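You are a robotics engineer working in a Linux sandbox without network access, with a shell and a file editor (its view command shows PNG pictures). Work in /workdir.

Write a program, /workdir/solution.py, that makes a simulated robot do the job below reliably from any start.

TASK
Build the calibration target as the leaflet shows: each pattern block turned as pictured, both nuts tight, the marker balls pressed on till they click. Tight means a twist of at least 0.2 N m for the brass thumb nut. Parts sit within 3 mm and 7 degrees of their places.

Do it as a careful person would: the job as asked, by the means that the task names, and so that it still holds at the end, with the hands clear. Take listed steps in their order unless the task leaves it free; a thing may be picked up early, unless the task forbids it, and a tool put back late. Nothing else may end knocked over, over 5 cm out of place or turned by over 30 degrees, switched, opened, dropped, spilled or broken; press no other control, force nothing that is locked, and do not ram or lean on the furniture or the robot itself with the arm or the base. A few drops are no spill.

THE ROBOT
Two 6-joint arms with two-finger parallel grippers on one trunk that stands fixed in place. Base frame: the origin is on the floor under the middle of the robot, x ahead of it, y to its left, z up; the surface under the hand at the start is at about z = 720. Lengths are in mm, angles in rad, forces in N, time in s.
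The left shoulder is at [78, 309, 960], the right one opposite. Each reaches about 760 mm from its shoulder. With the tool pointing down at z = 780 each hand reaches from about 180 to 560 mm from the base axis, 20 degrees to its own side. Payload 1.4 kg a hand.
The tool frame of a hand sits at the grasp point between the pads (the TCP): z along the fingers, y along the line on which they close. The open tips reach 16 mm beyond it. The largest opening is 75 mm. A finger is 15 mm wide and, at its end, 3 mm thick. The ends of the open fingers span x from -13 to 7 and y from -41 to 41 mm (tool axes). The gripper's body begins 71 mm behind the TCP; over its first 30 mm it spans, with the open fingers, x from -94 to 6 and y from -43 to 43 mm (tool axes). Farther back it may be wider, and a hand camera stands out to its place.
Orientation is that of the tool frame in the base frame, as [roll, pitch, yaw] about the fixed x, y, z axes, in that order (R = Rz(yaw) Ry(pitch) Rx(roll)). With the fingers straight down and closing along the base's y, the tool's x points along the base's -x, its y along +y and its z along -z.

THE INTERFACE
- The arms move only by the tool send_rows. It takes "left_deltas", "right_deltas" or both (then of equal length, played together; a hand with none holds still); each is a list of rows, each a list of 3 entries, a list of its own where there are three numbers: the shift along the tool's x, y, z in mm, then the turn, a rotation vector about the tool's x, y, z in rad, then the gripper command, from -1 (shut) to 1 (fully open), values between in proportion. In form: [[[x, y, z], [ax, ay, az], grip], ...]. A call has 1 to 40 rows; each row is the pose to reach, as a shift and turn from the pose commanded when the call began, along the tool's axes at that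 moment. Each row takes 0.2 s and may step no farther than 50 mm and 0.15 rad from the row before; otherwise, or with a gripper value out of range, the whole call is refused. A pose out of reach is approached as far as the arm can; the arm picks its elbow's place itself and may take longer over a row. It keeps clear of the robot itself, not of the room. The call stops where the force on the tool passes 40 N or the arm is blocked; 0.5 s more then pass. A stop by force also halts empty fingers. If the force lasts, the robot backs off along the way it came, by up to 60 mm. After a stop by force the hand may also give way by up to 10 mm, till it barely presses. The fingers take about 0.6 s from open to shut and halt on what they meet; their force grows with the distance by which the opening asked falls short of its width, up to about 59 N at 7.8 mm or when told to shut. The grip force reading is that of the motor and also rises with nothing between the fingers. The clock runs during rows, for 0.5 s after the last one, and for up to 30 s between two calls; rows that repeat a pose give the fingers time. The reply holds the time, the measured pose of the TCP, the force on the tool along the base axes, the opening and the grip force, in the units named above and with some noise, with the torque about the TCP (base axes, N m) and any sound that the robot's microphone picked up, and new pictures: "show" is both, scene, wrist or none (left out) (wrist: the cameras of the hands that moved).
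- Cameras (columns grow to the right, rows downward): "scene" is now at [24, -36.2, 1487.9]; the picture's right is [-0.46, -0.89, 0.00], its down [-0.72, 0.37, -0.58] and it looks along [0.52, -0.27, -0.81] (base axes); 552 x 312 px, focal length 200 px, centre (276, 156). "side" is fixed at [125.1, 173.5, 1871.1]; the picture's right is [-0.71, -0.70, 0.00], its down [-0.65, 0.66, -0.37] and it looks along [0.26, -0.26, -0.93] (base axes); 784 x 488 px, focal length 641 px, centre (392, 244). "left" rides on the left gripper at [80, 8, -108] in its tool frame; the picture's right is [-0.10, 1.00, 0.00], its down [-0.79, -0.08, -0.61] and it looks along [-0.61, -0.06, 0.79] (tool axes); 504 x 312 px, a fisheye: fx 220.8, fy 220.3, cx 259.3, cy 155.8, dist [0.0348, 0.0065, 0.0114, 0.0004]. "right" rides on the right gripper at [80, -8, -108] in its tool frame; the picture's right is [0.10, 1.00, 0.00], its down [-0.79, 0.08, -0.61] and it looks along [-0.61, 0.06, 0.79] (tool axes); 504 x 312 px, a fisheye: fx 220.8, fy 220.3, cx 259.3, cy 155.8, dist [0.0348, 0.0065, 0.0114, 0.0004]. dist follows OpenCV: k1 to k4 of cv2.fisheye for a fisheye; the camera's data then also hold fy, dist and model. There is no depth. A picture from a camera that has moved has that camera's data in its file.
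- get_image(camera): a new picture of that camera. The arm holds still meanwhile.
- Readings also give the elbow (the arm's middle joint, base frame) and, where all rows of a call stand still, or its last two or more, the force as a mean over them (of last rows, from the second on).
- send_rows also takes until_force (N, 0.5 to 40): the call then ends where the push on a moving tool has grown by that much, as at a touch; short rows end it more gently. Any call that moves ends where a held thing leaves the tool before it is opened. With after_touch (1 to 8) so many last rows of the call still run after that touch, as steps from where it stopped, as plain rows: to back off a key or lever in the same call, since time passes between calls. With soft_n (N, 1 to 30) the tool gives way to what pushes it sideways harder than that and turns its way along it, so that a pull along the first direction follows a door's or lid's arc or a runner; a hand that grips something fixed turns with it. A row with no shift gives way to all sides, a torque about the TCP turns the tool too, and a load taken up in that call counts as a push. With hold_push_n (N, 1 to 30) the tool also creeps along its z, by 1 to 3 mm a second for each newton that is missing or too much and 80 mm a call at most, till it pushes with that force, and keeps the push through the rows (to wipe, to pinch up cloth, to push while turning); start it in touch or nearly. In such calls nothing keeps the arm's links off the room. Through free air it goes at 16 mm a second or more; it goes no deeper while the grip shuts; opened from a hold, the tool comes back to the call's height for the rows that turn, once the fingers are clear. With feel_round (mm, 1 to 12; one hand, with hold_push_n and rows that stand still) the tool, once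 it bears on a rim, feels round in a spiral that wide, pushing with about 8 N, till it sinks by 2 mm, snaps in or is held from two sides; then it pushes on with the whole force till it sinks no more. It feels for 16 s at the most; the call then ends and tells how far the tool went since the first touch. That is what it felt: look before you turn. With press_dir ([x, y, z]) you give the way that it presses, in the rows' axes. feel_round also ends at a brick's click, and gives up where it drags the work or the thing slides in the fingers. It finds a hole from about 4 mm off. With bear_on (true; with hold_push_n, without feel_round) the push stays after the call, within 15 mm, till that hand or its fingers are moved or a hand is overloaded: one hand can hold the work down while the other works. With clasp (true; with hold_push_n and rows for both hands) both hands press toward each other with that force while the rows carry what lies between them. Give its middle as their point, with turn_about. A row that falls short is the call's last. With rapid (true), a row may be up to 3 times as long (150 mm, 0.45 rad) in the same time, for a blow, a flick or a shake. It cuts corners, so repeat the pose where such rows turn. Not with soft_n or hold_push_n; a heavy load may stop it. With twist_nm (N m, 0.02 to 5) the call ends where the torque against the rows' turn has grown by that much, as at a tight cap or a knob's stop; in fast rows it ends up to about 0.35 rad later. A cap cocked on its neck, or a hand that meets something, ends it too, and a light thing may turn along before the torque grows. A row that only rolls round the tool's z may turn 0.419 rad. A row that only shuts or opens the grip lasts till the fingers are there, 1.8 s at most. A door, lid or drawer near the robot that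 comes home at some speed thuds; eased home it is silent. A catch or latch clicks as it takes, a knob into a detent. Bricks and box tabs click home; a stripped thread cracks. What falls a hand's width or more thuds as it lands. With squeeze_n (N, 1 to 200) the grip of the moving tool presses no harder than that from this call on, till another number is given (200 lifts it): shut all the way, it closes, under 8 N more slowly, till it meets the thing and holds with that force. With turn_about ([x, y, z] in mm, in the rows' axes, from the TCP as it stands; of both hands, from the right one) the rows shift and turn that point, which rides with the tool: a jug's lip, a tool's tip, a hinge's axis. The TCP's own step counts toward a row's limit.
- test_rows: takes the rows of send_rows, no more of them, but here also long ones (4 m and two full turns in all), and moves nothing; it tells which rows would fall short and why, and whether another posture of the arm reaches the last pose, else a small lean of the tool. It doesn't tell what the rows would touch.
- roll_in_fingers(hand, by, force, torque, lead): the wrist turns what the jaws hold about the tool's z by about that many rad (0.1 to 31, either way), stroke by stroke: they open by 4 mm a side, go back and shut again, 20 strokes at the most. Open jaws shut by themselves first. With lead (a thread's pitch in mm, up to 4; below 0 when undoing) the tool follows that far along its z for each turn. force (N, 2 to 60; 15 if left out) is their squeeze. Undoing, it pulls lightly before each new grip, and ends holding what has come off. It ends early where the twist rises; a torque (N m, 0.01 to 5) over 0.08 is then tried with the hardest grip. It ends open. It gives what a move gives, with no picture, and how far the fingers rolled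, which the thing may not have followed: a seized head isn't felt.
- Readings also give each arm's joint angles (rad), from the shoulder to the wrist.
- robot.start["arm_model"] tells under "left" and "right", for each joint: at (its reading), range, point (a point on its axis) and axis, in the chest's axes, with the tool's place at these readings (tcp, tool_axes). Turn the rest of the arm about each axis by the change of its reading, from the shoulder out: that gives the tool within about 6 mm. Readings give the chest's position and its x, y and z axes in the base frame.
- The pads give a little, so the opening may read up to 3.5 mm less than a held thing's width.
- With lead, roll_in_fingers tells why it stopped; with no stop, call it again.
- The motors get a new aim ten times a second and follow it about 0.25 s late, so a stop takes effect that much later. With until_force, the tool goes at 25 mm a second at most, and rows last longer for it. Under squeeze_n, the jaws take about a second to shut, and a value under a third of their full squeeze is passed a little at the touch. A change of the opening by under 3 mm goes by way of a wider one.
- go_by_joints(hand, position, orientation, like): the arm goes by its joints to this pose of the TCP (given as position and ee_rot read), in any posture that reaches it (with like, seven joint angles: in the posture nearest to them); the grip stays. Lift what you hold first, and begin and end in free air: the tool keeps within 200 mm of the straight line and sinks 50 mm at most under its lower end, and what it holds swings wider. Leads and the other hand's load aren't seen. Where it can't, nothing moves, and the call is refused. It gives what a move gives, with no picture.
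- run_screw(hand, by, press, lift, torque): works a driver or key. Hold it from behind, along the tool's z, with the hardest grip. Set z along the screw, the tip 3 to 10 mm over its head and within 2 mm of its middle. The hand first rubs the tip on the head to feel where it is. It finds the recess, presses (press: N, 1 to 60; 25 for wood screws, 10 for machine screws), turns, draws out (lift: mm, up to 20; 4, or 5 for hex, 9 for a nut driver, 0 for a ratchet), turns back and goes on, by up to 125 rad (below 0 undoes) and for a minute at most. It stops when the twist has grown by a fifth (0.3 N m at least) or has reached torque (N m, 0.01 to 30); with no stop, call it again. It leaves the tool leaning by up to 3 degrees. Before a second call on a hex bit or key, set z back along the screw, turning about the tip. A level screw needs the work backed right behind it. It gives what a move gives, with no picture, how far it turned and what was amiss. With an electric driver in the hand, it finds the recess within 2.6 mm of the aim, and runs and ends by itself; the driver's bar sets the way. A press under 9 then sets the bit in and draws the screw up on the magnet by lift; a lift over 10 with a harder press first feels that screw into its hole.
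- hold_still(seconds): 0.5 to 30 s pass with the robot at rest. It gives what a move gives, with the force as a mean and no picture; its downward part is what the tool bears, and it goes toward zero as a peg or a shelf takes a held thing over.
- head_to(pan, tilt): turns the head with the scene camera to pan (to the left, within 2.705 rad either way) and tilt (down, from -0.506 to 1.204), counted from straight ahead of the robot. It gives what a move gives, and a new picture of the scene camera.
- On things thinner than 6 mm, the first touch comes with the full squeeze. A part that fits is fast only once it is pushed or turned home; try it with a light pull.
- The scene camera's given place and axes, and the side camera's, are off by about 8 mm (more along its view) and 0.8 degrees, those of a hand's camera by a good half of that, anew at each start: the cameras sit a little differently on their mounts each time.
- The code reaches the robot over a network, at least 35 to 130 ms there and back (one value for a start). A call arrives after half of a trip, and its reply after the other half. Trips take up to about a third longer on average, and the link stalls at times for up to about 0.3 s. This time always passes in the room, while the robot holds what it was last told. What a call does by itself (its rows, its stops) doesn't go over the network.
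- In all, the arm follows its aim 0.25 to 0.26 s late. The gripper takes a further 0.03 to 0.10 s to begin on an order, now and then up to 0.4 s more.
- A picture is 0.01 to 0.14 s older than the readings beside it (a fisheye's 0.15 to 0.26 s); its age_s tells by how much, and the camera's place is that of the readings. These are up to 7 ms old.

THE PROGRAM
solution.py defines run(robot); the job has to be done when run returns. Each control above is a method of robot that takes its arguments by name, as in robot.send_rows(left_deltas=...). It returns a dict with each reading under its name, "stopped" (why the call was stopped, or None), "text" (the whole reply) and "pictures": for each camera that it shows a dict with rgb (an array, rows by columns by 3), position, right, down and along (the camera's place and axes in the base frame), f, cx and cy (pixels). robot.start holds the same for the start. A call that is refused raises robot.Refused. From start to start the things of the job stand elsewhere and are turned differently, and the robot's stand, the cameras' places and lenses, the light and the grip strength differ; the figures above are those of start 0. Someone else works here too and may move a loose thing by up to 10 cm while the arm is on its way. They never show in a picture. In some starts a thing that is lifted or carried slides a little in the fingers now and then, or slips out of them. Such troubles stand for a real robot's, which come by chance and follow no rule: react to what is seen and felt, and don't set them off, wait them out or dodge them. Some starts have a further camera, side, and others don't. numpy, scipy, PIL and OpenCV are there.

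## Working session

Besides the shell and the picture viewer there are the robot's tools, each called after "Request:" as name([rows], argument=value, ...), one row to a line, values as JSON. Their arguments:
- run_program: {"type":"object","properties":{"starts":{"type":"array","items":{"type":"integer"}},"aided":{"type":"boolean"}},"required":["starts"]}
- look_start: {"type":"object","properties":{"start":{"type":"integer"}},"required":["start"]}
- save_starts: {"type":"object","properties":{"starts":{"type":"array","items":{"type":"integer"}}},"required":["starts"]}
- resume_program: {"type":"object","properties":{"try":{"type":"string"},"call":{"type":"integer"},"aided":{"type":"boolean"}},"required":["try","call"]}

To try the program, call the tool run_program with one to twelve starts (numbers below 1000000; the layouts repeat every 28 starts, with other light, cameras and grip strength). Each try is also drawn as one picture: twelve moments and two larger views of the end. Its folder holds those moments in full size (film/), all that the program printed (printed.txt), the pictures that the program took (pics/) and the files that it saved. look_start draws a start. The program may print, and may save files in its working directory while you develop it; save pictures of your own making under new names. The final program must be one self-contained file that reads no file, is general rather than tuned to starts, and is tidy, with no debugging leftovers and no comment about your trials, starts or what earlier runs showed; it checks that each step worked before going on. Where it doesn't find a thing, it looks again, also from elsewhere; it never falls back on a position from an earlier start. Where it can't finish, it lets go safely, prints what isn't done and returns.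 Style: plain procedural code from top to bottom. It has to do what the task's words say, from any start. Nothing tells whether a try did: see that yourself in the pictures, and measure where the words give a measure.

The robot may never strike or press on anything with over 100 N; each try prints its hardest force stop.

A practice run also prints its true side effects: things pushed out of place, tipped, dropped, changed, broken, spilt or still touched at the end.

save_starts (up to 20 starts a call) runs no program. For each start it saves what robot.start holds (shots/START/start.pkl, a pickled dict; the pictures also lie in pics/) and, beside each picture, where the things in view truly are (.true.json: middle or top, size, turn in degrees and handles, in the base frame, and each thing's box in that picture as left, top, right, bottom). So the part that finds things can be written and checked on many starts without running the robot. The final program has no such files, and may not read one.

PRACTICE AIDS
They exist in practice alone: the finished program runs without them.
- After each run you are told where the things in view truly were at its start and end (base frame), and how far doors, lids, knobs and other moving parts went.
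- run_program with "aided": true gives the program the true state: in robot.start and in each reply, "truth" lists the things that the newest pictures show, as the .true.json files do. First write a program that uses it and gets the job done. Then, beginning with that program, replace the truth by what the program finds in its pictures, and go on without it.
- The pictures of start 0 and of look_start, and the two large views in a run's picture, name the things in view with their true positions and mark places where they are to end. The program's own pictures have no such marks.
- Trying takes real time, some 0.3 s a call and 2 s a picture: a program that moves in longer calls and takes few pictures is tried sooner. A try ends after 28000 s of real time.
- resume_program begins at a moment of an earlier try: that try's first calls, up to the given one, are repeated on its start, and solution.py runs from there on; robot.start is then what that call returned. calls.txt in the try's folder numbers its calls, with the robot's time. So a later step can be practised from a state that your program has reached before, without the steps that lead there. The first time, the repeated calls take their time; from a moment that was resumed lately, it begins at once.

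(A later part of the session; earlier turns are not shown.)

```bash
cd /workdir; cat src/g_find.py src/g_g_fallen.py src/i_survey.py
```

```text
# ---------------------------------------------------------------- searching the table

CELL = 2.0
WHOLE_TABLE = (150, 880, -660, 660)


def hue_and_strength(rgb):
    a, b = rgb[..., 0] - (rgb[..., 1] + rgb[..., 2]) / 2, (rgb[..., 1] - rgb[..., 2]) * 0.866
    return np.arctan2(b, a), np.hypot(a, b) / (rgb.max(-1) + 15)


def likeness(view, colour):
    """How much each pixel looks like a colour, from 0 to 1."""
    hue, strength = hue_and_strength(view.image)
    own_hue, own_strength = hue_and_strength(np.array(COLOURS[colour], float))
    if own_strength > 0.2:
        like = np.clip(2.5 * strength / own_strength - 0.5, 0, 1) * np.exp(-(wrap(hue - own_hue) / 0.3) ** 4)
    else:
        light = view.image.max(-1)
        around = cv2.medianBlur(np.clip(light[::4, ::4], 0, 255).astype(np.uint8), 17)
        ratio = light / np.clip(cv2.resize(around, light.shape[::-1]), 85, 255)
        like = np.clip((0.8 - ratio) / 0.3 if colour == "black" else (ratio - 1.04) / 0.15, 0, 1)
        like *= np.clip((0.45 - strength) / 0.2, 0, 1)
    return like.astype(np.float32)


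def unhidden(view):
    """The mask of a view's usable pixels that the fingers don't hide."""
    if view.unhidden is not None:
        return view.unhidden
    rows, columns = view.free.shape
    grid = np.stack(np.meshgrid(np.arange(0, columns, 4), np.arange(0, rows, 4)), -1) + 1.5
    hidden = cast(view.pose, fingers_in(view), rays(view, grid.reshape(-1, 2)))[1].reshape(grid.shape[:2]) > 1
    view.unhidden = view.free * (1 - cv2.resize(cv2.dilate(hidden.astype(np.float32), np.ones((3, 3))), (columns, rows)))
    return view.unhidden


def table_map(views, colours, height, area):
    """The colours that the views show at a height over the table, as seen from straight above."""
    cells = np.stack(np.meshgrid(np.arange(*area[:2], CELL), np.arange(*area[2:], CELL), indexing="ij"), -1)
    points = np.dstack([cells, np.full(cells.shape[:2], TABLE + height)])
    total, weights = np.zeros((len(colours),) + cells.shape[:2]), 0.02
    for view in views:
        Q = apply(inv(view.pose), points)
        uv = project(view, Q)
        weight = sample(unhidden(view), uv) * (300 / norm(Q)) ** 3
        total += [weight * sample(likeness(view, colour), uv) for colour in colours]
        weights = weights + weight
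    return cells, (total / weights).astype(np.float32)


def stamp(shapes, lying):
    """A body seen from above: its colours, a kernel for each, and the height of what shows."""
    n = int(max(norm(apply(lying, part.centre)[:2]) + part.radius for part in shapes) / CELL) + 5
    span = np.arange(-n, n + 1) * CELL
    ways = np.array(list(product(span, span, [-1e4])))
    depth, colour, _ = cast(shift(Z * 1e4), [(lying, shapes)], ways / norm(ways)[:, None])
    height = 1e4 - np.median(depth[colour > 1])
    colour = colour.reshape(len(span), -1)
    near = cv2.dilate((colour > 1).astype(np.uint8), cv2.getStructuringElement(cv2.MORPH_ELLIPSE, (11, 11)))
    shown = [k for k in np.unique(colour) if k > 1 and (colour == k).sum() > 0.14 * (colour > 1).sum()]
    kernels = [(colour == k) - near * (colour == k).sum() / near.sum() for k in shown]
    return [NAMES[k] for k in shown], [(k / np.sum(k * k)).astype(np.float32) for k in kernels], height


def candidates(views, shapes, yaws, area=WHOLE_TABLE, lying=np.eye(4), blur=1.0):
    """Scores and poses on the table at which the views look like a body, the best first."""
    colours, kernels, height = stamp(shapes, lying)
    cells, maps = table_map(views, colours, height, area)
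    maps = [cv2.GaussianBlur(m, (0, 0), blur) for m in maps]
    best, best_yaw = np.zeros_like(maps[0]), np.zeros_like(maps[0])
    for yaw in yaws:
        turn = cv2.getRotationMatrix2D((len(kernels[0]) // 2,) * 2, np.degrees(yaw), 1)
        scores = [cv2.filter2D(m, -1, cv2.warpAffine(k, turn, k.shape), borderType=cv2.BORDER_CONSTANT)
                  for m, k in zip(maps, kernels)]
        score = np.maximum(scores, 0).prod(0) ** (1 / len(scores))
        best_yaw[score > best] = yaw
        best = np.maximum(best, score)
    peaks = np.argwhere((best >= cv2.dilate(best, np.ones((11, 11)))) & (best > 0.04))
    found = [(best[i, j], on_table(*cells[i, j], best_yaw[i, j]) @ lying) for i, j in peaks]
    return sorted(found, key=lambda entry: -entry[0])


def square(T, half):
    x, y = T[:2, 3]
    return x - half, x + half, y - half, y + half


def nearest_views(views, T, count):
    """The nearest of the views that show a place."""
    showing = [view for view in views if sample(unhidden(view), project(view, apply(inv(view.pose), [T[:3, 3]])))[0] > 0.9]
    return sorted(showing, key=lambda view: norm((view.pose - T)[:3, 3]))[:count]


def search(views, thing, area=WHOLE_TABLE):
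    """Looks for a part that stands on the table and notes where it is."""
    kind, taken, found = KINDS[thing.kind], relief(bodies_but(thing), 1), []
    yaws = np.arange(0, 2 * np.pi / kind.alike - 0.01, 6 / thing.shapes[0].radius)
    free = [(score, T) for score, T in candidates(views, thing.shapes, yaws, area) if headroom(taken, T, [Z]) > 0]
    for score, T in free[:3]:
        fits = [see_part(view, thing, T, STANDING) for view in nearest_views(views, shift(Z * 12) @ T, 2)]
        if fits and np.mean([fit.share for fit in fits]) > 0.55:
            found.append((score * np.mean([fit.share for fit in fits]), max(fits, key=lambda fit: fit.share).pose))
    if found:
        put(thing, settled(max(found, key=lambda entry: entry[0])[1]))
    dbg('search', thing.kind, thing.colour, [round(float(a), 2) for a, _ in found], found and show(thing.local))
    return bool(found)


# ---------------------------------------------------------------- finding a fallen part

DIRECTIONS = np.array([rz(2.4 * k) @ ry(np.arccos(1 - (k + 0.5) / 200)) for k in range(400)])
QUARTER_TURNS = Rotation.create_group("O").as_matrix()


def resemblance(view, colour):
    """Like likeness, but allowing that pale things look grey in the shade and that steel glints."""
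    if colour not in ("table", "plate", "white", "pearl", "steel"):
        return likeness(view, colour)
    plain = np.clip((0.45 - hue_and_strength(view.image)[1]) / 0.2, 0, 1) * (1 - likeness(view, "black"))
    if colour == "steel":
        light = view.image.min(-1)
        return plain * np.clip(0.8 + cv2.morphologyEx(light, cv2.MORPH_TOPHAT, np.ones((5, 5))) / 25, 0, 2)
    bright = likeness(view, "white")
    return plain * (1 - 0.75 * bright if colour in ("table", "plate") else 0.8 + 0.2 * bright)


def evidence(view, thing):
    """For each pixel, how much better each colour explains it than the known things do, and how far these are."""
    pixels = np.indices(view.free.shape)[::-1].reshape(2, -1).T
    depth, known, _ = cast(view.pose, bodies_but(thing) + fingers_in(view), rays(view, pixels))
    known = known.reshape(view.free.shape)
    explained = np.max([cv2.dilate(np.float32(known == k), np.ones((5, 5))) * resemblance(view, NAMES[k])
                        for k in np.unique(known)], 0)
    gains = np.zeros((len(NAMES),) + known.shape, np.float32)
    for k in {part.colour for part in thing.shapes}:
        gains[k] = view.free * (resemblance(view, "steel" if NAMES[k] == "plate" else NAMES[k]) - explained)
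    return Record(view=view, gains=gains, depth=depth.reshape(known.shape))


def silhouette(shapes, direction, count):
    """Points spread over what shows of a body from a direction, their colours, and the area that each stands for."""
    local = corners_of(shapes) @ direction
    low, size = local.min(0), np.ptp(local, axis=0)
    spots = low + size * (np.arange(8 * count)[:, None] * [0.7548777, 0.5698403, 0] % 1) - Z * 1e4
    camera, ways = pose(direction, direction @ Z * 1e4), spots / norm(spots)[:, None]
    depth, colour, owner = cast(camera, [(np.eye(4), shapes)], ways)
    hits = np.resize(np.flatnonzero(owner == 0), count)
    return apply(camera, ways[hits] * depth[hits, None]), colour[hits], size[0] * size[1] * np.mean(owner == 0)


def gain_at(clue, P, colours):
    """What a view says for points of these colours; nothing for those that it can't show."""
    Q = apply(inv(clue.view.pose), P)
    u, v = np.moveaxis(np.clip(project(clue.view, Q).round().astype(int), 0, np.array(clue.depth.shape[::-1]) - 1), -1, 0)
    return np.where(P[..., 2] < TABLE - 3, -1, clue.gains[colours, v, u] * (norm(Q) < clue.depth[v, u] + 2))


def anneal(clues, shapes, near, reach):
    """Poses near a place in which a body explains the views' colours, by a random search that narrows down."""
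    random, middle = np.random.default_rng(len(clues)), shapes[0].centre
    points, colours, areas = map(np.array, zip(*[silhouette(shapes, direction, 80) for direction in DIRECTIONS]))

    def merit(R, p):
        sides = [(np.einsum("nij,ni->nj", R, clue.view.pose[:3, 3] - p) @ DIRECTIONS[:, :, 2].T).argmax(1) for clue in clues]
        return sum(areas[k] * gain_at(clue, (points[k] - middle) @ R.transpose(0, 2, 1) + p[:, None], colours[k]).mean(1)
                   for clue, k in zip(clues, sides))

    spots = [*near[:2], TABLE] + random.uniform([-reach, -reach, 0], [reach, reach, 80], (400000, 3))
    odds = np.maximum(sum(gain_at(clue, spots, shapes[0].colour) for clue in clues), 0.01) ** 6
    p = random.choice(spots, 120, p=odds / odds.sum())
    R = Rotation.random(len(p), random).as_matrix()
    for spread in np.geomspace(8, 0.4, 24):
        steps = random.normal(0, spread, (2, len(p), 20, 3)) * np.linspace(0, 1, 20)[:, None]
        turns = Rotation.from_rotvec(steps[0].reshape(-1, 3) / 12).as_matrix().reshape(len(p), 20, 3, 3)
        turns[:, 1:5] = turns[:, 1:5] @ random.choice(QUARTER_TURNS, (len(p), 4))
        R, p = (R[:, None] @ turns).reshape(-1, 3, 3), (p[:, None] + steps[1]).reshape(-1, 3)
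        merits = merit(R, p)
        best = merits.reshape(-1, 20).argmax(1) + np.arange(0, len(p), 20)
        best = best[np.argsort(-merits[best])[:len(best) - 4]]
        R, p = R[best], p[best]
    return [pose(*best) @ shift(-middle) for best in zip(R, p)]


def explains(clue, shapes, T):
    """The area over which a body at T explains a view, less that where it contradicts it."""
    eye = (inv(T) @ clue.view.pose)[:3, 3] - shapes[0].centre
    points, colours, area = silhouette(shapes, rz(np.arctan2(eye[1], eye[0])) @ ry(np.arccos(eye[2] / norm(eye))), 1500)
    return area * gain_at(clue, apply(T, points), colours).mean()


def search_fallen(views, thing, near, reach):
    """Looks for a part that may lie any way up and on anything; gives its pose."""
    clues, others, middle = [evidence(view, thing) for view in views], bodies_but(thing), shift(thing.shapes[0].centre)
    over, starts, found = middle @ pose(rx(np.pi)) @ inv(middle), [], []
    for T in anneal(clues, thing.shapes, near, reach):
        if len(starts) < 4 and all(norm(apply(T - other, Z * 30)) > 6 for other in starts):
            starts.append(T)
    for T in starts + [T @ over for T in starts]:
        T = fit_body(views, T, thing.shapes, others, spread_about(T @ middle, T, FALLEN), (4, 3, 3)).pose
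        fits = [see_part(view, thing, T, SEATED) for view in views]
        share = np.average([fit.share for fit in fits], weights=[fit.sought + 1 for fit in fits])
        found.append((sum(explains(clue, thing.shapes, fit.pose) for clue, fit in zip(clues, fits)), share, T))
    found.sort(key=lambda entry: -entry[0] * (1 + entry[1]))
    dbg('fallen', thing.kind, thing.colour, *['%.0f/%.2f/%.0f' % (m, s, np.degrees(lean_of(T))) for m, s, T in found[:4]], show(found[0][2] @ middle)[:3])
    merit, share, T = found[0]
    return T if share > 0.5 and merit > 100 else None


# ---------------------------------------------------------------- finding the kit

TOUR = [(220, 940, -0.1, 0, 0), (420, 910, -0.1, 0, 0.15), (430, 900, 0.2, 0.9, 0.15), (540, 900, 0.4, 0.8, 0.5),
        (520, 900, 0.5, 0, 0.5), (510, 900, 0.6, -0.9, 0.4), (400, 900, 0.5, 0, 0.1), (280, 910, 0.7, 0, 0)]
SECOND_TOUR = [(240, 920, 0.5, 0.7, -0.1), (400, 920, 0.7, 0, 0.15), (500, 920, 0.2, -0.2, 0.4),
               (480, 920, -0.15, 0.3, 0.3), (330, 920, -0.2, 0, 0)]


def tour(stations):
    """Views from both hands at a row of lookouts."""
    views = []
    for arm, station in product(job.arms.values(), stations):
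        travel(arm, lookout(arm, *station))
        views.append(look(arm))
    return views


def head_view(pan, tilt):
    for arm in job.arms.values():
        park(arm)
    return make_view(job.robot.head_to(pan=pan, tilt=tilt)["pictures"]["scene"])


def find_landmark(thing, overviews, views):
    """Picks out the plate or rack in the overviews and confirms it in the hands' views, which calibrates the arms."""
    before = job.errors.copy(), job.doubt.copy(), thing.local
    for _, T in candidates(overviews, thing.shapes, np.radians(range(-90, 90, 5)))[:3]:
        note_landmark(thing, T, *((12, 0.03) if thing is job.plate else (20, 0.06)))
        order = sorted(views, key=lambda view: -len(visible_edges(locate(view), T, thing.shapes, []).P))[:12]
        missed = [view for view in order if not see_landmark(view, thing)]
        missed = [view for view in missed if not see_landmark(view, thing)]
        if len(order) - len(missed) >= (8 if thing is job.plate else 3):
            note_landmark(thing, on_table(*job.errors[SLOT[thing.kind]]), 0, 0)
            return True
        job.errors, job.doubt, thing.local = before[0].copy(), before[1].copy(), before[2]
    return False


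def regain(thing, overview=None, views=None):
    """Finds the plate or rack wherever it lies."""
    overview, views = overview or head_view(0.0, 1.05), views or tour(TOUR)
    if not (find_landmark(thing, [overview], views) or find_landmark(thing, [head_view(0.3, 0.85)], views)
            or find_landmark(thing, views, views)):
        raise Setback(f"the {thing.kind} isn't to be found")


def read_rack(views):
    """Notes the balls in the rack and which post stands in which holder."""
    slots = [place_of(job.rack) @ shift([0, k * RACK_PITCH, RACK_TOP]) for k in range(-2, 3)]
    posts = [new_thing("post", colour) for colour, _, _ in SOCKETS]
    match = np.zeros((len(slots), len(posts)))
    for (i, slot), (j, post) in product(enumerate(slots), enumerate(posts)):
        T = slot @ shift(X * RACK_ROW)
        match[i, j] = sum(see_part(view, post, T, SEATED).share for view in nearest_views(views, T @ shift(Z * 40), 4))
    dbg('rack', (match * 10).round().tolist())
    for i, j in zip(*linear_sum_assignment(-match)):
        put(posts[j], slots[i] @ shift(X * RACK_ROW), job.rack)
        put(new_thing("ball", "pearl"), slots[i] @ shift(-X * RACK_ROW), job.rack)


def find_kit():
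    """Finds the plate, the rack and the loose parts."""
    overview, views = head_view(0.0, 1.05), tour(TOUR)
    for arm in job.arms.values():
        calibrate_mount(arm, [view for view in views if view.arm is arm][1:7:2])
    job.plate, job.rack = new_thing("plate", "plate"), new_thing("rack", "wood")
    for thing in (job.plate, job.rack):
        regain(thing, overview, views)
    job.keep_off.append((place_of(job.plate), LEAFLET))
    views = [locate(view) for view in views]
    read_rack(views)
    seats = [seat for seat in leaflet_steps() if seat.kind not in ("post", "ball")]
    seats.sort(key=lambda seat: (["bar", "block", "level", "nut"].index(seat.kind), seat.colour == "white"))
    missing = [thing for thing in [new_thing(seat.kind, seat.colour) for seat in seats] if not search(views, thing)]
    if missing:
        views = tour(SECOND_TOUR)
        for thing in missing:
            search(views, thing)
    covered = np.concatenate([apply(T, corners_of(shapes)) for T, shapes in bodies_but()])
    job.kit_span = covered[:, 1].min(), covered[:, 1].max()


def close_views(p):
    """Views of a place from nearby and from several sides."""
    arm = min(job.arms.values(), key=lambda arm: reach_of(arm.name, shift(p)))
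    arm.opening, heights, views = 75.0, relief(bodies_but(), 18), []
    for turn in (-0.9, 0, 0.9):
        heading = bearing(arm.name, p) + turn
        tools = [tool_pose([*p[:2], TABLE + height], heading, tilt) @ shift(-X * ahead)
                 for height, ahead, tilt in product((110, 140, 180), (0, -40, -80), (0.1, 0.3, 0.5, 0.7))]
        clear = (T for T in tools if strain(arm, T) < 3 and headroom(heights, T, np.r_[finger_cloud(75), HAND_CLOUD]) > 18)
        for tool in islice(clear, 1):
            travel(arm, tool)
            views.append(look_round(arm))
    return views


def find_again(seat):
    """Looks for a part that has gone: first round the place where it was last, then over the whole table."""
    thing = seat.part
    if thing.last is not None:
        views = close_views(thing.last[:3, 3])
        if thing.kind != "ball" and views and sits(views[-1], seat, thing):
            put(thing, place_of(seat), job.plate)
            seat.filled = True
        if seat.filled or search(views, thing, square(thing.last, 200)):
            return
    must(any(search(tour(stations), thing) for stations in (SECOND_TOUR, TOUR)),
         f"the {thing.colour} {thing.kind} isn't to be found")
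```

```bash
cd /workdir; cat src/h_plan.py
```

```text
# ---------------------------------------------------------------- keeping clear

GRID_CORNER, GRID_SIZE = np.array([100, -750]), np.array([850, 1500])


def relief(bodies, margin):
    """Heights of the bodies on a 1 mm grid, each body widened by the margin."""
    heights = np.full(GRID_SIZE, TABLE, np.float32)
    hulls = [apply(T, part.centre + part.corners) for T, shapes in bodies + job.keep_off for part in shapes]
    for corners in sorted(hulls, key=lambda corners: corners[:, 2].max()):
        outline = cv2.convexHull((corners[:, :2] - GRID_CORNER).round().astype(np.int32)[:, ::-1].copy())
        cv2.fillConvexPoly(heights, outline, corners[:, 2].max())
        cv2.polylines(heights, [outline], True, corners[:, 2].max(), 2 * margin)
    return heights


def headroom(heights, T, points):
    """How far the points of a body at T are above a relief at the least."""
    P = apply(T, points)
    cells = np.clip((P[:, :2] - GRID_CORNER).round().astype(int), 0, GRID_SIZE - 1)
    return (P[:, 2] - heights[cells[:, 0], cells[:, 1]]).min()


def cloud(shapes, step):
    """The shapes' corners, and points about a step apart on the lines between them."""
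    points = [part.centre + np.linspace(a, b, int(norm(b - a) / step) + 2)
              for part in shapes for a, b in combinations(part.corners, 2)]
    points = np.concatenate(points)
    return np.r_[corners_of(shapes), points[np.unique((points / step).round(), axis=0, return_index=True)[1]]]


FINGER_CLOUD, HAND_CLOUD = cloud(FINGERS[1], 9), cloud(HAND, 22)


def finger_cloud(opening):
    finger = FINGER_CLOUD + Y * opening / 2
    return np.r_[finger, finger * [1, -1, 1]]


def eased(n):
    return (1 - np.cos(np.pi * np.arange(1, n + 1) / n)) / 2


def reachable_joints(arm, T):
    return np.clip(joints_for(arm, T), JOINT_LOW + 0.04, JOINT_HIGH - 0.04)


def climb(arm, T, start, end):
    """Postures for a straight move between two heights above T."""
    n = int(abs(end - start) / 9) + 2 if abs(end - start) > 1 else 0
    return [reachable_joints(arm, shift(Z * (start + (end - start) * s)) @ T) for s in eased(n)]


def route(arm, goal):
    """Postures that lead up, across and down to the goal, as low as the things in between allow."""
    start, heights = arm.local, np.maximum(relief(bodies_but(arm.load), 18), TABLE + 14)
    points = np.r_[finger_cloud(max(arm.gap, arm.opening)), HAND_CLOUD]
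    if arm.load:
        points = np.r_[points, apply(arm.load.local, cloud(arm.load.shapes, 12))]
    for level in np.arange(min(start[2, 3], goal[2, 3], 1000), 1001, 8):
        up, down = max(level - start[2, 3], 0), max(level - goal[2, 3], 0)
        A, B = shift(Z * up) @ start, shift(Z * down) @ goal
        a, b = reachable_joints(arm, A), reachable_joints(arm, B)
        n = int(max(norm((B - A)[:3, 3]) / 24, np.abs(b - a).max() / 0.08)) + 3
        across = [a + (b - a) * s for s in eased(n)]
        if all(headroom(heights, true_pose(arm.name, q, job.errors), points) > 16 for q in [a] + across):
            break
    return climb(arm, start, 0, up) + across + climb(arm, goal, down, 0)


def travel(arm, goal):
    for other in job.arms.values():
        if other is not arm:
            park(other)
    arm.parked = False
    must(follow(arm, route(arm, goal), rest=4), f"the {arm.name} arm was stopped")


def lookout(arm, reach, height, inward, turn, tilt):
    """A tool pose given from the arm's shoulder; angles count toward the other arm."""
    s = -SIDE[arm.name]
    return tool_pose(shoulder(arm.name) + rz(s * inward) @ [reach, 0, height - 960], s * (inward + turn), tilt)


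def park(arm):
    if not arm.parked:
        arm.parked = follow(arm, route(arm, lookout(arm, 255, 950, -0.1, 0.3, 0.1)))


# ---------------------------------------------------------------- choosing grips

TILT_STEP = np.pi / 22
IMPOSSIBLE = Record(cost=np.inf)


def grip_points(kind, colour):
    """Where a part may be held: a frame on it, how far beyond the TCP that lies, a surcharge,
    and whether the hold is true enough for putting the part into a seat."""
    point = Z * KINDS[kind].grip
    if kind == "post":
        heights = sorted({max(SHAFT[colour] - 45, point[2]), SHAFT[colour] - 12})
        return [(shift(Z * z), 10, 0.002 * z, True) for z in heights]
    points = [(shift(point), 10, 0.0, True), (shift(point), 13, 1.0, True)]
    if kind == "bar":
        points += [(shift(point + X * x), 10, 0.7, True) for x in (-40, 40)]
        points += [(pose(rx(cant), point + Z), 10, 0.2, False) for cant in (-0.25, 0.25)]
    return points


@cache
def holds_on(kind, colour, seating):
    """Every hold on a part: a key that like holds share, a surcharge, and the tool's pose in the part's frame."""
    sides, alike, holds = KINDS[kind].sides, KINDS[kind].alike, []
    for n, ((frame, depth, surcharge, true), step) in enumerate(product(grip_points(kind, colour), range(44))):
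        grip = frame @ tool_pose([0, 0, 0], 0, step * TILT_STEP) @ shift(-Z * depth)
        holds += [((n, side % (sides // alike)), surcharge, pose(rz(np.pi / 2 + 2 * np.pi * side / sides)) @ grip)
                  for side in range(sides) if true or not seating]
    keys, surcharges, poses = zip(*holds)
    return keys, np.array(surcharges), np.array(poses)


def strain(arm, T):
    """A cost that grows toward the joints' ends and toward a straight elbow."""
    q = joints_for(arm, T)
    room, bend = min((q - JOINT_LOW).min(), (JOINT_HIGH - q).min()), q[2] - FOREARM_BEND
    return 0.004 / room ** 2 + 0.15 / bend ** 3 if room > 0.055 and bend > 0.3 else np.inf


def surroundings(*left_out):
    return {margin: relief(bodies_but(*left_out), margin) for margin in (2, 7, 15)}


def crowding(around, T, opening):
    """A cost for the hand being near other things."""
    fingers = finger_cloud(opening)
    if headroom(around[2], T, fingers) < 0.5 or headroom(around[7], T, HAND_CLOUD) < 4:
        return np.inf
    return 0.25 * (headroom(around[7], T, fingers) < 0.5) + 0.25 * (headroom(around[15], T, HAND_CLOUD) < 14)


def effort(arm, tool, thing, T, around, plays):
    """The cost of holding a thing that is at T, and the play by which the jaws then open."""
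    kind, cost = KINDS[thing.kind], strain(arm, tool)
    if cost == np.inf:
        return cost, 0
    sight = np.linspace((tool @ arm.mount)[:3, 3], T[:3, 3] + Z * (kind.rim + 4), 30)[:-6]
    cost += 0.5 * (headroom(around[2], np.eye(4), sight) < 0)
    return min((cost + crowding(around, tool, kind.width + play) + 0.08 * (plays[0] - play), play) for play in plays)


def grips(thing, T, around, seating=False):
    """The ways to hold a thing that is at T: the cheapest one for each arm and key."""
    keys, surcharges, poses = holds_on(thing.kind, thing.colour, seating)
    tools, ways, plays = T @ poses, {}, [8] if seating else [16, 9]
    tilt, cant = np.arctan2(-tools[:, 2, 0], -tools[:, 2, 2]), tools[:, 2, 1]
    for arm in job.arms.values():
        askew = wrap(heading_of(tools.transpose(1, 2, 0)) - bearing(arm.name, T[:3, 3]))
        costs = surcharges + (tilt - 0.25) ** 2 + 0.04 * askew ** 2 + 10 * cant ** 2
        usable = np.flatnonzero((np.abs(askew) < 2.2) & (np.abs(cant) < 0.3) & (tilt > -0.8) & (tilt < 1.05))
        for k in usable[np.argsort(costs[usable])]:
            best = ways.get((arm.name, keys[k]), IMPOSSIBLE).cost
            if costs[k] < best:
                cost, play = effort(arm, tools[k], thing, T, around, plays)
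                if costs[k] + cost < best:
                    ways[arm.name, keys[k]] = Record(cost=costs[k] + cost, arm=arm, grip=poses[k], play=play)
    return ways


def best_move(here, there, care):
    """The cheapest hold that works at both ends; care is the weight of the second end."""
    moves = [Record(cost=0.6 * here[key].cost + care * there[key].cost, pick=here[key], drop=there[key])
             for key in here if key in there]
    return min(moves, key=lambda move: move.cost, default=IMPOSSIBLE)


def free_spots(thing, hands, reserved=()):
    """Places with room round them on the part of the table that the kit covers, the handiest first."""
    spots = np.array(list(product(range(260, 600, 25), np.arange(*job.kit_span, 25), [TABLE])))
    awkward = sum(np.abs(norm((spots - shoulder(hand))[:, :2]) - 380) for hand in hands)
    spots = spots[np.argsort(norm(spots - place_of(thing)[:3, 3]) + 3 * awkward)]
    yaws = np.arange(0, 2 * np.pi / KINDS[thing.kind].alike - 0.01, np.pi / 6)
    for margin in (26, 12):
        heights = relief(bodies_but(thing) + list(reserved), margin)
        for (x, y, _), yaw in product(spots, yaws):
            T = on_table(x, y, yaw)
            if headroom(heights, T, thing.footprint) > -0.5 and on_known_table(apply(T, thing.footprint)) \
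                    and all(250 < reach_of(hand, T) < 540 for hand in hands):
                yield Record(on=None, local=T)


def on_known_table(P):
    return P[:, 0].min() > 230 and job.kit_span[0] < P[:, 1].min() and P[:, 1].max() < job.kit_span[1]


def stations(thing, hands, reserved):
    """Some places where a part may wait: empty sockets for a post, else spots on the table."""
    if thing.kind == "post":
        return [seat for seat in job.seats if seat.kind == "post" and not seat.filled]
    teams = [[hand] for hand in SIDE if hand in hands] + [list(SIDE)]
    return [spot for team in teams for spot in islice(free_spots(thing, team, reserved), 144 // KINDS[thing.kind].sides)]


def plan_detour(thing, here, there, around, reserved=()):
    """A move to a place from which the thing's seat is reached well."""
    best = IMPOSSIBLE
    for goal in stations(thing, {hand for hand, _ in here}, reserved) if here else []:
        ways = grips(thing, place_of(goal), around)
        move = best_move(here, ways, 0.6)
        cost = move.cost + min(best_move(ways, there, 1.5).cost, 20) + norm((place_of(goal) - place_of(thing))[:3, 3]) / 2000
        if cost < best.cost:
            best = Record(cost=cost, pick=move.pick, drop=move.drop, goal=goal)
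    return best


def plan_move(thing, seat):
    """The move that takes a thing to its seat, or else to a place where it can be gripped anew."""
    around = surroundings(thing)
    here, there = grips(thing, place_of(thing), around), grips(thing, place_of(seat), around, seating=True)
    move = Record(**vars(best_move(here, there, 1.5)), goal=seat)
    if here and there and move.cost > 0.6 * cheapest(here) + 1.5 * cheapest(there) + 0.7:
        detour = plan_detour(thing, here, there, around)
        if detour.cost + 0.4 < move.cost:
            return detour
    return move


def cheapest(ways):
    return min((way.cost for way in ways.values()), default=np.inf)


def plan_rake(thing):
    """How a hand that lies on its side can draw a far part nearer, with its lower fingertip on the part's far edge."""
    T, around, best = place_of(thing), surroundings(thing), IMPOSSIBLE
    corners = apply(T, corners_of(thing.shapes))
    middle, top = (corners.min(0) + corners.max(0)) / 2, corners[:, 2].max()
    walls = ConvexHull(corners[:, :2] - middle[:2]).equations
    for arm, turn in product(job.arms.values(), np.linspace(-0.75, 0.75, 11)):
        heading = bearing(arm.name, middle) + turn
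        out = rz(heading) @ X
        extent = 1 / (walls[:, :2] @ out[:2] / -walls[:, 2]).max()
        lane = [headroom(around[2 if far < 40 else 7], shift(-out * far) @ T, thing.footprint) > -4
                for far in range(10, 121, 10)]
        way = -out * 10 * (lane + [False]).index(False)
        for side, tilt, overlap in product((-1, 1), (0.9, 1.0, 1.1, 1.2), (12, 6, 0)) if norm(way) >= 30 else []:
            tool = tool_pose([*(middle + out * (extent + overlap))[:2], top], heading, tilt) \
                @ pose(rz(side * np.pi / 2)) @ shift([0, side * 27.5, -16])
            cost = sum(strain(arm, P) + crowding(around, P, 50) for P in (tool, shift(way) @ tool))
            cost += extent / 10 + tilt + turn ** 2 - overlap / 8 - norm(way) / 30
            if cost < best.cost:
                best = Record(cost=cost, arm=arm, grip=inv(T) @ tool, way=way)
    return best


# ---------------------------------------------------------------- choosing where to work

def swept(A, B, margin=0):
    """The ground that the plate covers on its way from A to B, as a body."""
    corners = corners_of(job.plate.shapes[:1])
    corners += np.sign(corners) * [margin, margin, 0]
    return np.eye(4), [solid("plate", np.r_[apply(A, corners), apply(B, corners)])]


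def loose_parts():
    return [t for t in job.things if t.kind in KINDS and t.on is None and t.local is not None]


def gap_to(body, thing):
    """Roughly, the distance over the table between a convex body and a thing."""
    part = body[1][0]
    walls = part.planes[np.abs(part.planes[:, 2]) < 0.1]
    P = apply(inv(body[0]) @ place_of(thing), thing.footprint) - part.centre
    return (P @ walls[:, :3].T + walls[:, 3]).max(1).min()


def in_the_way(A, B):
    """The loose parts that the plate would meet or crowd on its way from A to B."""
    way, end = swept(A, B), swept(B, B)
    return [part for part in loose_parts() if gap_to(way, part) < 12 or gap_to(end, part) < 24]


def reach_of(hand, T):
    return norm((T[:3, 3] - shoulder(hand))[:2])


def share_out(seats, plate_pose):
    """Gives each seat a part so that one arm reaches both as easily as can be; returns the cost."""
    parts = [t for t in job.things if t.kind in KINDS]
    costs = np.full((len(seats), len(parts)), 1e6)
    for (i, seat), (j, part) in product(enumerate(seats), enumerate(parts)):
        if (seat.kind, seat.colour) == (part.kind, part.colour):
            ends = [plate_pose @ seat.local] + ([place_of(part)] if part.local is not None else [])
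            costs[i, j] = min(sum(np.exp((reach_of(hand, T) - 620) / 45) for T in ends) for hand in SIDE)
    rows, columns = linear_sum_assignment(costs)
    for i, j in zip(rows, columns):
        seats[i].part = parts[j]
    return costs[rows, columns].sum()


def work_place(seats):
    """Where the plate should lie so that the arms reach all seats and can turn the nuts from straight above."""
    now, options = settled(place_of(job.plate)), []
    for x, y in product(range(425, 500, 15), range(-180, 181, 15)):
        T = on_table(x, y, yaw_of(now))
        cost = sum(np.exp((min(reach_of(hand, T @ shift([*stud, 0])) for hand in SIDE) - 435) / 15) for stud in STUDS)
        if cost < 20:
            way = swept(now, T)
            cost += share_out(seats, T) + 0.7 * len(in_the_way(now, T))
            cost += 0.5 * max(min(gap_to(swept(now, now), job.rack), 20) - gap_to(way, job.rack), 0)
            cost += 0.04 * max(50 - gap_to(swept(T, T), job.rack), 0) + 0.004 * norm((T - now)[:3, 3])
            options.append((cost, T))
    T = min(options, key=lambda option: option[0])[1]
    share_out(seats, T)
    return T


def widest_stroke(seat):
    """The arm that can turn a nut farthest in one go, and the headings from which and to which it turns."""
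    around, best = surroundings(seat.part), (None, 0, 0)
    for arm in job.arms.values():
        first = None
        for heading in bearing(arm.name, place_of(seat)[:3, 3]) + np.arange(1.8, -1.81, -0.1):
            T = nut_grip(seat, heading, 5)
            free = room_to_move(joints_for(arm, T)) > 0.08 and crowding(around, T, 42) == 0
            first = (heading if first is None else first) if free else None
            if free and first - heading > best[1] - best[2]:
                best = arm, first, heading
    return best


def nut_grip(seat, heading, height):
    """The upright tool with its fingertips so high above the nut's seat."""
    return tool_pose(place_of(seat)[:3, 3] + Z * height, heading, 0) @ shift([1.5, 0, -17])
```

```bash
cd /workdir; cat src/j_do.py
```

```text
# ---------------------------------------------------------------- keeping track

def look_round(arm, free=True):
    """A view, with the plate and rack placed as it shows them. Only a hand that touches nothing is calibrated on."""
    view = look(arm)
    view.lacks = []
    for thing in (job.rack, job.plate):
        if norm((place_of(thing) - arm.local)[:3, 3]) < 330:
            loosen(thing, 0.3, 0.002)
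            if see_landmark(view, thing, free) is False and not see_landmark(view, thing, free, slack=12):
                view.lacks.append(thing.kind)
    return view


def rely_on(view, thing):
    """Makes sure that the plate or rack is where the view was expected to show it."""
    if thing.kind in view.lacks:
        job.astray.append(thing)
        raise Setback(f"the {thing.kind} doesn't show where it was")


def lose(thing):
    thing.last, thing.on, thing.local = place_of(thing), None, None


LOOK_ALIKES = {"block": [pose(rz(k * np.pi / 2)) for k in (1, 2, 3)], "bar": [shift(Y * 20), shift(-Y * 20)]}


def see_waiting(view, thing):
    """Checks that a part is still where it was, and gives its pose as the view shows it."""
    T = place_of(thing)
    if thing.on is not None:
        fit = see_part(view, thing, T, SEATED)
        if not fit.good:
            rely_on(view, thing.on)
        if fit.gone:
            lose(thing)
            raise Setback(f"the {thing.kind} doesn't show where it was")
        return fit.pose if fit.good else T
    fit = see_part(view, thing, settled(T), STANDING)
    if fit.good:
        rivals = [see_part(view, thing, fit.pose @ change, SEATED) for change in LOOK_ALIKES.get(thing.kind, [])]
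        fit = max([fit] + [rival for rival in rivals if rival.share > fit.share + 0.05], key=lambda fit: fit.share)
    if not fit.good:
        lose(thing)
        search([view], thing, square(T, 230))
        raise Setback(f"the {thing.colour} {thing.kind} has moved")
    put(thing, fit.pose)
    return fit.pose


def see_neighbours(view, T):
    """Notices when one of the loose parts round a place has been moved."""
    for thing in loose_parts():
        was = thing.local
        if norm((was - T)[:2, 3]) < 200:
            fit = see_part(view, thing, settled(was), STANDING)
            if fit.gone and search([view], thing, square(was, 140)):
                must(norm((thing.local - was)[:2, 3]) < 20, f"the {thing.colour} {thing.kind} has moved")


def holds(arm, thing):
    return -4.5 < arm.gap - KINDS[thing.kind].width < 4


def see_load(arm, free=True):
    """Looks at the held part, which may have slid or swung in the fingers."""
    thing = arm.load
    must(holds(arm, thing), f"the {thing.kind} has slipped out")
    view = look_round(arm, free)
    prior, pads = arm.local @ thing.gripped, pads_of(arm)
    fit = see_part(view, thing, prior, HELD, pads)
    if free and fit.share < 0.85:
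        swung = [pads @ pose(ry(a)) @ inv(pads) @ prior for a in (0, -0.12, 0.12, -0.24, 0.24)]
        slid = max((see_part(view, thing, T, SLID, pads) for T in swung), key=lambda fit: fit.count * fit.share)
        if slid.share > max(fit.share + 0.15, 0.6) and slid.count > fit.count + 8:
            dbg('SLID %.2f/%d %.2f/%d' % (fit.share, fit.count, slid.share, slid.count), show(inv(pads) @ slid.pose @ inv(prior) @ pads))
            fit, thing.gripped = slid, inv(arm.local) @ slid.pose
    put(thing, fit.pose if fit.good else prior, arm)
    return view


def sits(view, seat, thing):
    """Whether the view shows a part upright in a seat."""
    T = place_of(seat) @ shift(Z * KINDS[seat.kind].rest)
    fit = see_part(view, thing, T, RESTING)
    local = inv(T) @ fit.pose
    dbg('sits', '%.2f/%d' % (fit.share, fit.count), show(local))
    return fit.good and norm(local[:2, 3]) < 2 and local[2, 3] < 3 and lean_of(local) < 0.09


# ---------------------------------------------------------------- picking up and putting down

def home_in(arm, goal, aim):
    """Brings the open hand down to a grip, and anew while it is off; aim tells from a view where the tool should be."""
    bias = np.zeros(3)
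    for slack in (0.8, 1.0, 1.2, 1.4, 1.6):
        come_down(arm, shift(bias) @ goal)
        miss = (aim(look_round(arm, False)) - arm.local)[:3, 3]
        dbg('grip miss', rz(-heading_of(goal)) @ miss)
        if all(np.abs(rz(-heading_of(goal)) @ miss) < slack * np.array([2.8, 3.5, 2.2])):
            return
        bias = np.clip(bias + 0.6 * miss, -5, 5)
    raise Setback("the hand doesn't get to its place")


def pads_of(arm):
    """A level frame between the pads, its y along the line on which they close."""
    return pose(rz(heading_of(arm.local)), apply(arm.local, Z * 10))


def see_between_fingers(view, thing, sizes):
    fit = see_part(view, thing, place_of(thing), sizes, pads_of(view.arm))
    return fit.pose if fit.good else place_of(thing)


def pick_up(thing, way):
    arm, grip = way.arm, way.grip
    tool = place_of(thing) @ grip
    over = max(top_of(thing) - tool[2, 3], 0) + 30
    arm.opening = KINDS[thing.kind].width + way.play
    travel(arm, shift(Z * (over + 35)) @ tool)
    view = look_round(arm)
    T = see_waiting(view, thing)
    see_neighbours(view, T)
    glide(arm, shift(Z * over) @ T @ grip, 5)
    home_in(arm, see_waiting(look_round(arm), thing) @ grip, lambda view: see_between_fingers(view, thing, SEATED) @ grip)
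    set_fingers(arm, 0, squeeze_n=200)
    must(holds(arm, thing), f"the grip missed the {thing.kind}")
    view = look_round(arm, False)
    centred = shift(-arm.local[:3, 1] * (inv(arm.local) @ place_of(thing) @ grip)[1, 3]) @ place_of(thing)
    put(thing, centred, arm)
    put(thing, see_between_fingers(view, thing, GRIPPED), arm)
    arm.load, thing.gripped = thing, thing.local
    dbg('gripped', arm.gap, show(thing.local @ grip))
    glide(arm, shift(Z * 20) @ arm.local, 3, rest=0)


def top_of(thing):
    return apply(place_of(thing), corners_of(thing.shapes))[:, 2].max()


def let_go(arm):
    """Opens the fingers a little and lifts them off the part."""
    thing, T = arm.load, place_of(arm.load)
    ease(arm)
    set_fingers(arm, KINDS[thing.kind].width + 8)
    put(thing, T, job.plate if gap_to(swept(*[settled(place_of(job.plate))] * 2), thing) < 0 else None)
    arm.load = None
    glide(arm, shift(Z * (top_of(thing) + 35 - arm.local[2, 3])) @ arm.local, 5)


def set_down(arm, T):
    thing = arm.load
    travel(arm, shift(Z * 40) @ T @ inv(thing.local))
    see_neighbours(see_load(arm), T)
    glide(arm, shift(-Z * 3) @ T @ inv(thing.local), 3)
    let_go(arm)
    see_waiting(look_round(arm), thing)


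def see_miss(arm, seat, free):
    """How the held part stands to a seat: the level way that it lacks, how far its ends are turned off, its height."""
    see_load(arm, free)
    goal, lever = place_of(seat) @ arm.load.spin, KINDS[seat.kind].lever
    local = inv(goal) @ place_of(arm.load)
    dbg('  at', show(inv(place_of(seat)) @ place_of(arm.load) @ inv(arm.load.spin)), np.round(job.reply[arm.name + '_wrist_force']), job.sounds)
    return Record(way=-goal[:3, :2] @ local[:2, 3], skew=max(abs(yaw_of(local)) * lever - 0.4, 0),
                  height=local[2, 3] + lever * abs(local[2, 1]))


def press_home(arm, seat, height):
    """Pushes a part that has entered its seat down: a ball till it clicks, others till they can only drop home."""
    kind = KINDS[seat.kind]
    for _ in range(4):
        if "snap" in job.sounds if seat.kind == "ball" else height < kind.rest + 1.5:
            return True
        sink(arm, max(height - kind.rest, 0) + 3)
        height = see_miss(arm, seat, False).height
    return "snap" in job.sounds if seat.kind == "ball" else height < (kind.rim + kind.rest) / 2


def over_rim(arm, seat, up):
    """The tool's pose with the held part so far above the rim of its seat."""
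    return shift(Z * (KINDS[seat.kind].rim + up)) @ place_of(seat) @ arm.load.spin @ inv(arm.load.local)


def line_up(arm, seat, aside):
    """Holds the part just over its seat, so far aside. Sticking joints don't make small moves sideways,
    so the hand comes down anew until it is near enough."""
    kind, bias = KINDS[seat.kind], rz(heading_of(arm.local)) @ X
    for hops in range(12):
        come_down(arm, shift(bias + aside) @ over_rim(arm, seat, 4))
        miss = see_miss(arm, seat, True)
        if norm(miss.way + aside) + miss.skew < kind.catch + 0.15 * hops:
            return miss
        bias += 0.4 * (miss.way + aside + Z * np.clip(kind.rim + 3.5 - miss.height, -3, 3))
    raise Setback(f"the {seat.kind} doesn't line up")


def plunge(arm, seat, miss):
    """Lowers a part that is lined up. If it lands on the rim, tells how it stands there."""
    rim, job.sounds = KINDS[seat.kind].rim, ""
    for beyond in (4.5, 3, 3):
        sink(arm, max(miss.height - rim, 0) + beyond)
        miss = see_miss(arm, seat, False)
        if miss.height < rim - 3 or "snap" in job.sounds:
            return None if press_home(arm, seat, miss.height) else miss
    return miss


def insert(arm, seat):
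    """Puts the held part into a seat; tells whether it went in. The part may truly lie a little off where it is seen,
    mostly along the line of sight: each landing on the rim rules out some of these errors."""
    travel(arm, over_rim(arm, seat, 32))
    rely_on(see_load(arm), job.plate)
    errors = np.array(list(product(np.linspace(-5, 5, 41), np.linspace(-2, 2, 17), [0])))
    odds = np.exp(-norm(errors / [1.2, 0.4, 1]))
    errors = errors @ rz(heading_of(arm.local)).T
    for _ in range(8):
        landing = plunge(arm, seat, line_up(arm, seat, -errors[odds.argmax()]))
        if landing is None:
            return True
        odds *= 1 - 0.8 * np.exp(-(norm(errors - landing.way) / KINDS[seat.kind].catch) ** 2)
        dbg('RETRY', seat.kind, -errors[odds.argmax()])
        glide(arm, shift(Z * (over_rim(arm, seat, 12) - arm.local)[2, 3]) @ arm.local, 5, rest=0)
    return False


def put_aside(arm):
    """Sets the held part down on a free spot, as it lies in the fingers now."""
    thing, around, options = arm.load, surroundings(arm.load), []
    kind = KINDS[thing.kind]
    for spot, k in product(islice(free_spots(thing, [arm.name]), 60), range(kind.alike)):
        T = spot.local @ pose(rz(2 * np.pi * k / kind.alike))
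        options.append((effort(arm, T @ inv(thing.local), thing, T, around, [16])[0], T))
    cost, T = min(options, key=lambda option: option[0], default=(np.inf, None))
    must(cost < np.inf, f"no place to put the {thing.kind} down")
    set_down(arm, T)


def take(thing, move):
    """Begins a planned move."""
    tool = place_of(thing) @ move.pick.grip; dbg('MOVE', thing.kind, thing.colour, move.pick.arm.name, round(move.cost, 2), 'tilt', round(np.degrees(np.arctan2(-tool[2, 0], -tool[2, 2]))), show(place_of(thing))[[0, 1, 5]], '->', show(place_of(move.goal))[[0, 1, 2]], 'clock', job.reply['clock'], 'cpu', round(time.process_time()))
    thing.goal, thing.spin = move.goal, move.drop.grip @ inv(move.pick.grip)
    pick_up(thing, move.pick)


def deliver(arm):
    """Takes the held part to where it was bound, or puts it aside if it doesn't go there."""
    thing, goal = arm.load, arm.load.goal
    if goal is None:
        put_aside(arm)
    elif goal.on is None:
        thing.goal = None
        set_down(arm, goal.local @ thing.spin)
    elif insert(arm, goal):
        let_go(arm)
        in_place = "pop" not in job.sounds if thing.kind == "ball" else sits(look_round(arm), goal, thing)
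        if not in_place:
            lose(thing)
            raise Setback(f"the {thing.kind} doesn't sit right")
        put(thing, place_of(goal), job.plate)
        goal.filled = goal.part is thing
    else:
        thing.goal = None
        raise Setback(f"the {thing.kind} doesn't go in")


def back_off(arm):
    """Frees a hand after a setback and lifts it, with what it still holds."""
    if arm.load and not holds(arm, arm.load):
        lose(arm.load)
        arm.load = None
    if not arm.load and arm.opening == 0:
        set_fingers(arm, arm.gap + 10)
    if not arm.parked:
        follow(arm, climb(arm, arm.local, 0, np.clip(900 - arm.local[2, 3], 5, 60)))


def persist(step, *arguments):
    """Repeats a step until it says that it is done."""
    setbacks = 0
    for _ in range(30):
        try:
            while job.astray:
                regain(job.astray[-1])
                job.astray.pop()
            for arm in job.arms.values():
                if arm.load:
                    deliver(arm)
            if step(*arguments):
                return
        except Setback as why:
            print("setback:", why)
            dbg('SETBACK', why)
            for arm in job.arms.values():
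                back_off(arm)
            setbacks += 1
            if setbacks == PATIENCE:
                break
    raise Setback("too many setbacks")


PATIENCE = 8


# ---------------------------------------------------------------- the leaflet's steps

def pulled(arm, T, force):
    """The pose to command so that the soft arm, at T, pulls with a force."""
    q = joints_for(arm, T)
    return forward(arm.name, q + slopes(lambda x: true_pose(arm.name, x, job.errors)[:3, 3], q).T @ force / JOINT_STIFFNESS)


def rake(thing, plan):
    """Draws a part over the table to where it can be gripped."""
    arm, turned = plan.arm, place_of(thing)[:3, :3]
    arm.opening = 50.0
    dbg('RAKE', thing.kind, arm.name, plan.cost, show(place_of(thing)), plan.way, joints_for(arm, place_of(thing) @ plan.grip))
    travel(arm, shift(Z * 50) @ place_of(thing) @ plan.grip)
    for up in (22, 8):
        tool = pose(turned, see_waiting(look_round(arm), thing)[:3, 3]) @ plan.grip
        dbg('rake at', show(inv(tool) @ arm.local))
        glide(arm, shift(Z * up) @ tool, 4)
    before, n = place_of(thing), int(norm(plan.way) / 4)
    force = plan.way / norm(plan.way) - 2.5 * Z
    send(arm, [pulled(arm, tool, force * share) for share in eased(8)] + [pulled(arm, tool, force)] * 2)
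    dbg('rake on', (arm.local - tool)[:3, 3], look(arm) and 0)
    send(arm, [pulled(arm, shift(plan.way * share) @ tool, force) for share in [*eased(n), 1, 1]])
    dbg('rake end', (arm.local - tool)[:3, 3], look(arm) and 0)
    ease(arm)
    put(thing, shift(plan.way) @ before)
    glide(arm, shift(Z * 60) @ arm.local, 5)
    lose(thing)
    if search([look_round(arm)], thing, square(before, 160)):
        must(norm((place_of(thing) - before)[:2, 3]) > 15, f"the {thing.kind} didn't come along")


def pull_plate(now, goal):
    """Slides the plate toward the goal by the rib between two pockets."""
    way, around, options = (goal - now)[:3, 3], surroundings(job.plate), []
    dbg('PULL', show(now), show(goal))
    for arm, y, tilt in product(job.arms.values(), (-23, 23), (0.2, 0.3, 0.45, 0.6, 0.72)):
        grip = tool_pose([-62, y, DECK + 1.5], 0, tilt) @ shift([-6, 0, -17])
        lever = abs(np.cross([-62, y, 0], way)[2]) / norm(way)
        cost = sum(strain(arm, T @ grip) + crowding(around, T @ grip, 32) for T in (now, goal))
        options.append((cost + 8 * (tilt - 0.3) ** 2 + lever / 100, arm, grip))
    cost, arm, grip = min(options, key=lambda option: option[0])
    must(cost < np.inf, "no way to grip the plate")
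    arm.opening = 32.0
    travel(arm, shift(Z * 55) @ now @ grip)
    view = look_round(arm)
    rely_on(view, job.plate)
    see_neighbours(view, goal)
    glide(arm, shift(Z * 24) @ place_of(job.plate) @ grip, 4)
    rely_on(look_round(arm), job.plate)
    home_in(arm, place_of(job.plate) @ grip, lambda _: place_of(job.plate) @ grip)
    set_fingers(arm, 0, squeeze_n=200)
    dbg('rib', arm.gap, show(inv(place_of(job.plate) @ grip) @ arm.local))
    must(9 < arm.gap < 15, "the grip missed the plate's rib")
    start, force = arm.local, 12 * way / norm(way)
    path = [shift(way * share) @ start for share in np.linspace(0, 1, int(norm(way) / 5) + 2)]
    path = path[:1] * 4 + [T for T in path if apply(pulled(arm, T, force), HAND_CLOUD)[:, 0].min() > 172]
    shares = [0.25, 0.5, 0.75] + [1] * (len(path) + 1) + [0.75, 0.5, 0.25, 0]
    send(arm, [pulled(arm, T, force * share) for T, share in zip(path + path[-1:] * 8, shares)])
    job.pulls += 1
    note_landmark(job.plate, arm.local @ inv(start) @ now, 8, 0.06)
    ease(arm)
    set_fingers(arm, 32)
    glide(arm, shift(Z * 80) @ arm.local)
    rely_on(look_round(arm), job.plate)


def place_plate(goal):
    """Brings the plate within easy reach, having cleared its way."""
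    now = settled(place_of(job.plate))
    if norm((goal - now)[:3, 3]) < 14 + 9 * job.pulls:
        return True
    for seat in job.seats:
        thing = seat.part
        if thing.local is None:
            find_again(seat)
        if any(thing is other for other in in_the_way(now, goal)):
            around = surroundings(thing)
            there = grips(thing, goal @ seat.local, surroundings(*job.things), seating=True)
            move = plan_detour(thing, grips(thing, place_of(thing), around), there, around, [swept(now, goal, 14)])
            if move.cost < np.inf:
                take(thing, move)
                return False
    pull_plate(now, goal)
    return False


def seat_part(seat):
    thing = seat.part
    if not seat.filled and thing.local is None:
        find_again(seat)
    if seat.filled:
        return True
    move = plan_move(thing, seat)
    far = thing.on is None and min(reach_of(hand, place_of(thing)) for hand in SIDE) > 480
    raking = plan_rake(thing) if far and (move.cost == np.inf or move.pick.cost > 1.4) else IMPOSSIBLE
    if raking.cost < (np.inf if move.cost == np.inf else -0.5):
        rake(thing, raking)
    else:
        must(move.cost < np.inf, f"no way to grip the {seat.kind}")
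        take(thing, move)
    return False


def twist_on(arm):
    return job.reply[arm.name + "_torque"][2]


def turn_hand(arm, seat, headings, heights, pace):
    n = int(max(abs(headings[1] - headings[0]) / pace, abs(heights[1] - heights[0]) / 2.5)) + 2
    return [joints_for(arm, nut_grip(seat, *step)) for step in np.linspace(*zip(headings, heights), n)]


def tighten(seat):
    """Runs a nut down with a light grip, stroke by stroke, and tries after each whether a hard grip meets resistance."""
    arm, first, last = widest_stroke(seat)
    must(first - last > 1.0, "no room to turn the nut")
    arm.opening, heading, idle, twists = 42.0, first, [], [0]
    travel(arm, nut_grip(seat, first, 45))
    rely_on(look_round(arm), job.plate)
    glide(arm, nut_grip(seat, first, 18), 4)
    for _ in range(int(70 / (first - last - 0.4))):
        view = look_round(arm)
        rely_on(view, job.plate)
        fit = see_part(view, seat.part, place_of(seat) @ shift(Z * 2), RESTING)
        height = (inv(place_of(seat)) @ fit.pose)[2, 3]
        dbg('nut height', round(height, 1))
        if max(twists) > 0.33 and height < 1.3:
            glide(arm, shift(Z * 35) @ arm.local, 5)
            return True
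        back = turn_hand(arm, seat, (heading, first), (18, 18), 0.135) + turn_hand(arm, seat, (first, first), (18, 7), 1)
        must(follow(arm, back), "the hand was stopped")
        set_fingers(arm, 0, squeeze_n=22)
        must(holds(arm, seat.part), "the grip missed the nut")
        heading = last + 0.5
        must(follow(arm, turn_hand(arm, seat, (first, heading), (5, 5), 0.12)), "the hand was stopped")
        idle.append(twist_on(arm))
        set_fingers(arm, 0, squeeze_n=200)
        twists = []
        for turn in (0.15, 0.07, 0.07, 0.07, 0.07, 0.07):
            follow(arm, turn_hand(arm, seat, (heading, heading - turn), (5, 5), 0.05))
            heading -= turn
            twists.append(twist_on(arm) - min(np.median(idle), 0.1))
            if not 0.12 < twists[-1] < 0.42:
                break
        dbg('stroke', idle[-1], np.round(twists, 2).tolist(), arm.gap, show(inv(nut_grip(seat, heading, 5)) @ arm.local))
        ease(arm)
        set_fingers(arm, 42)
    return False


def build():
    """Goes through the leaflet."""
    find_kit()
    job.seats = leaflet_steps()
    persist(place_plate, work_place(job.seats))
    for seat in job.seats:
        persist(seat_part, seat)
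        if seat.kind == "nut":
            persist(tighten, seat)
        seat.done = True


def run(robot):
    set_up(robot)
    try:
        build()
    except (Setback, robot.Refused) as why:
        print("stopped:", why)
        print("not done:", ", ".join(f"{seat.colour} {seat.kind}" for seat in job.seats if not seat.done) or "everything")
    for arm in job.arms.values():
        try:
            if arm.load:
                put_aside(arm)
        except (Setback, robot.Refused) as why:
            print("while letting go:", why)
        park(arm)
```

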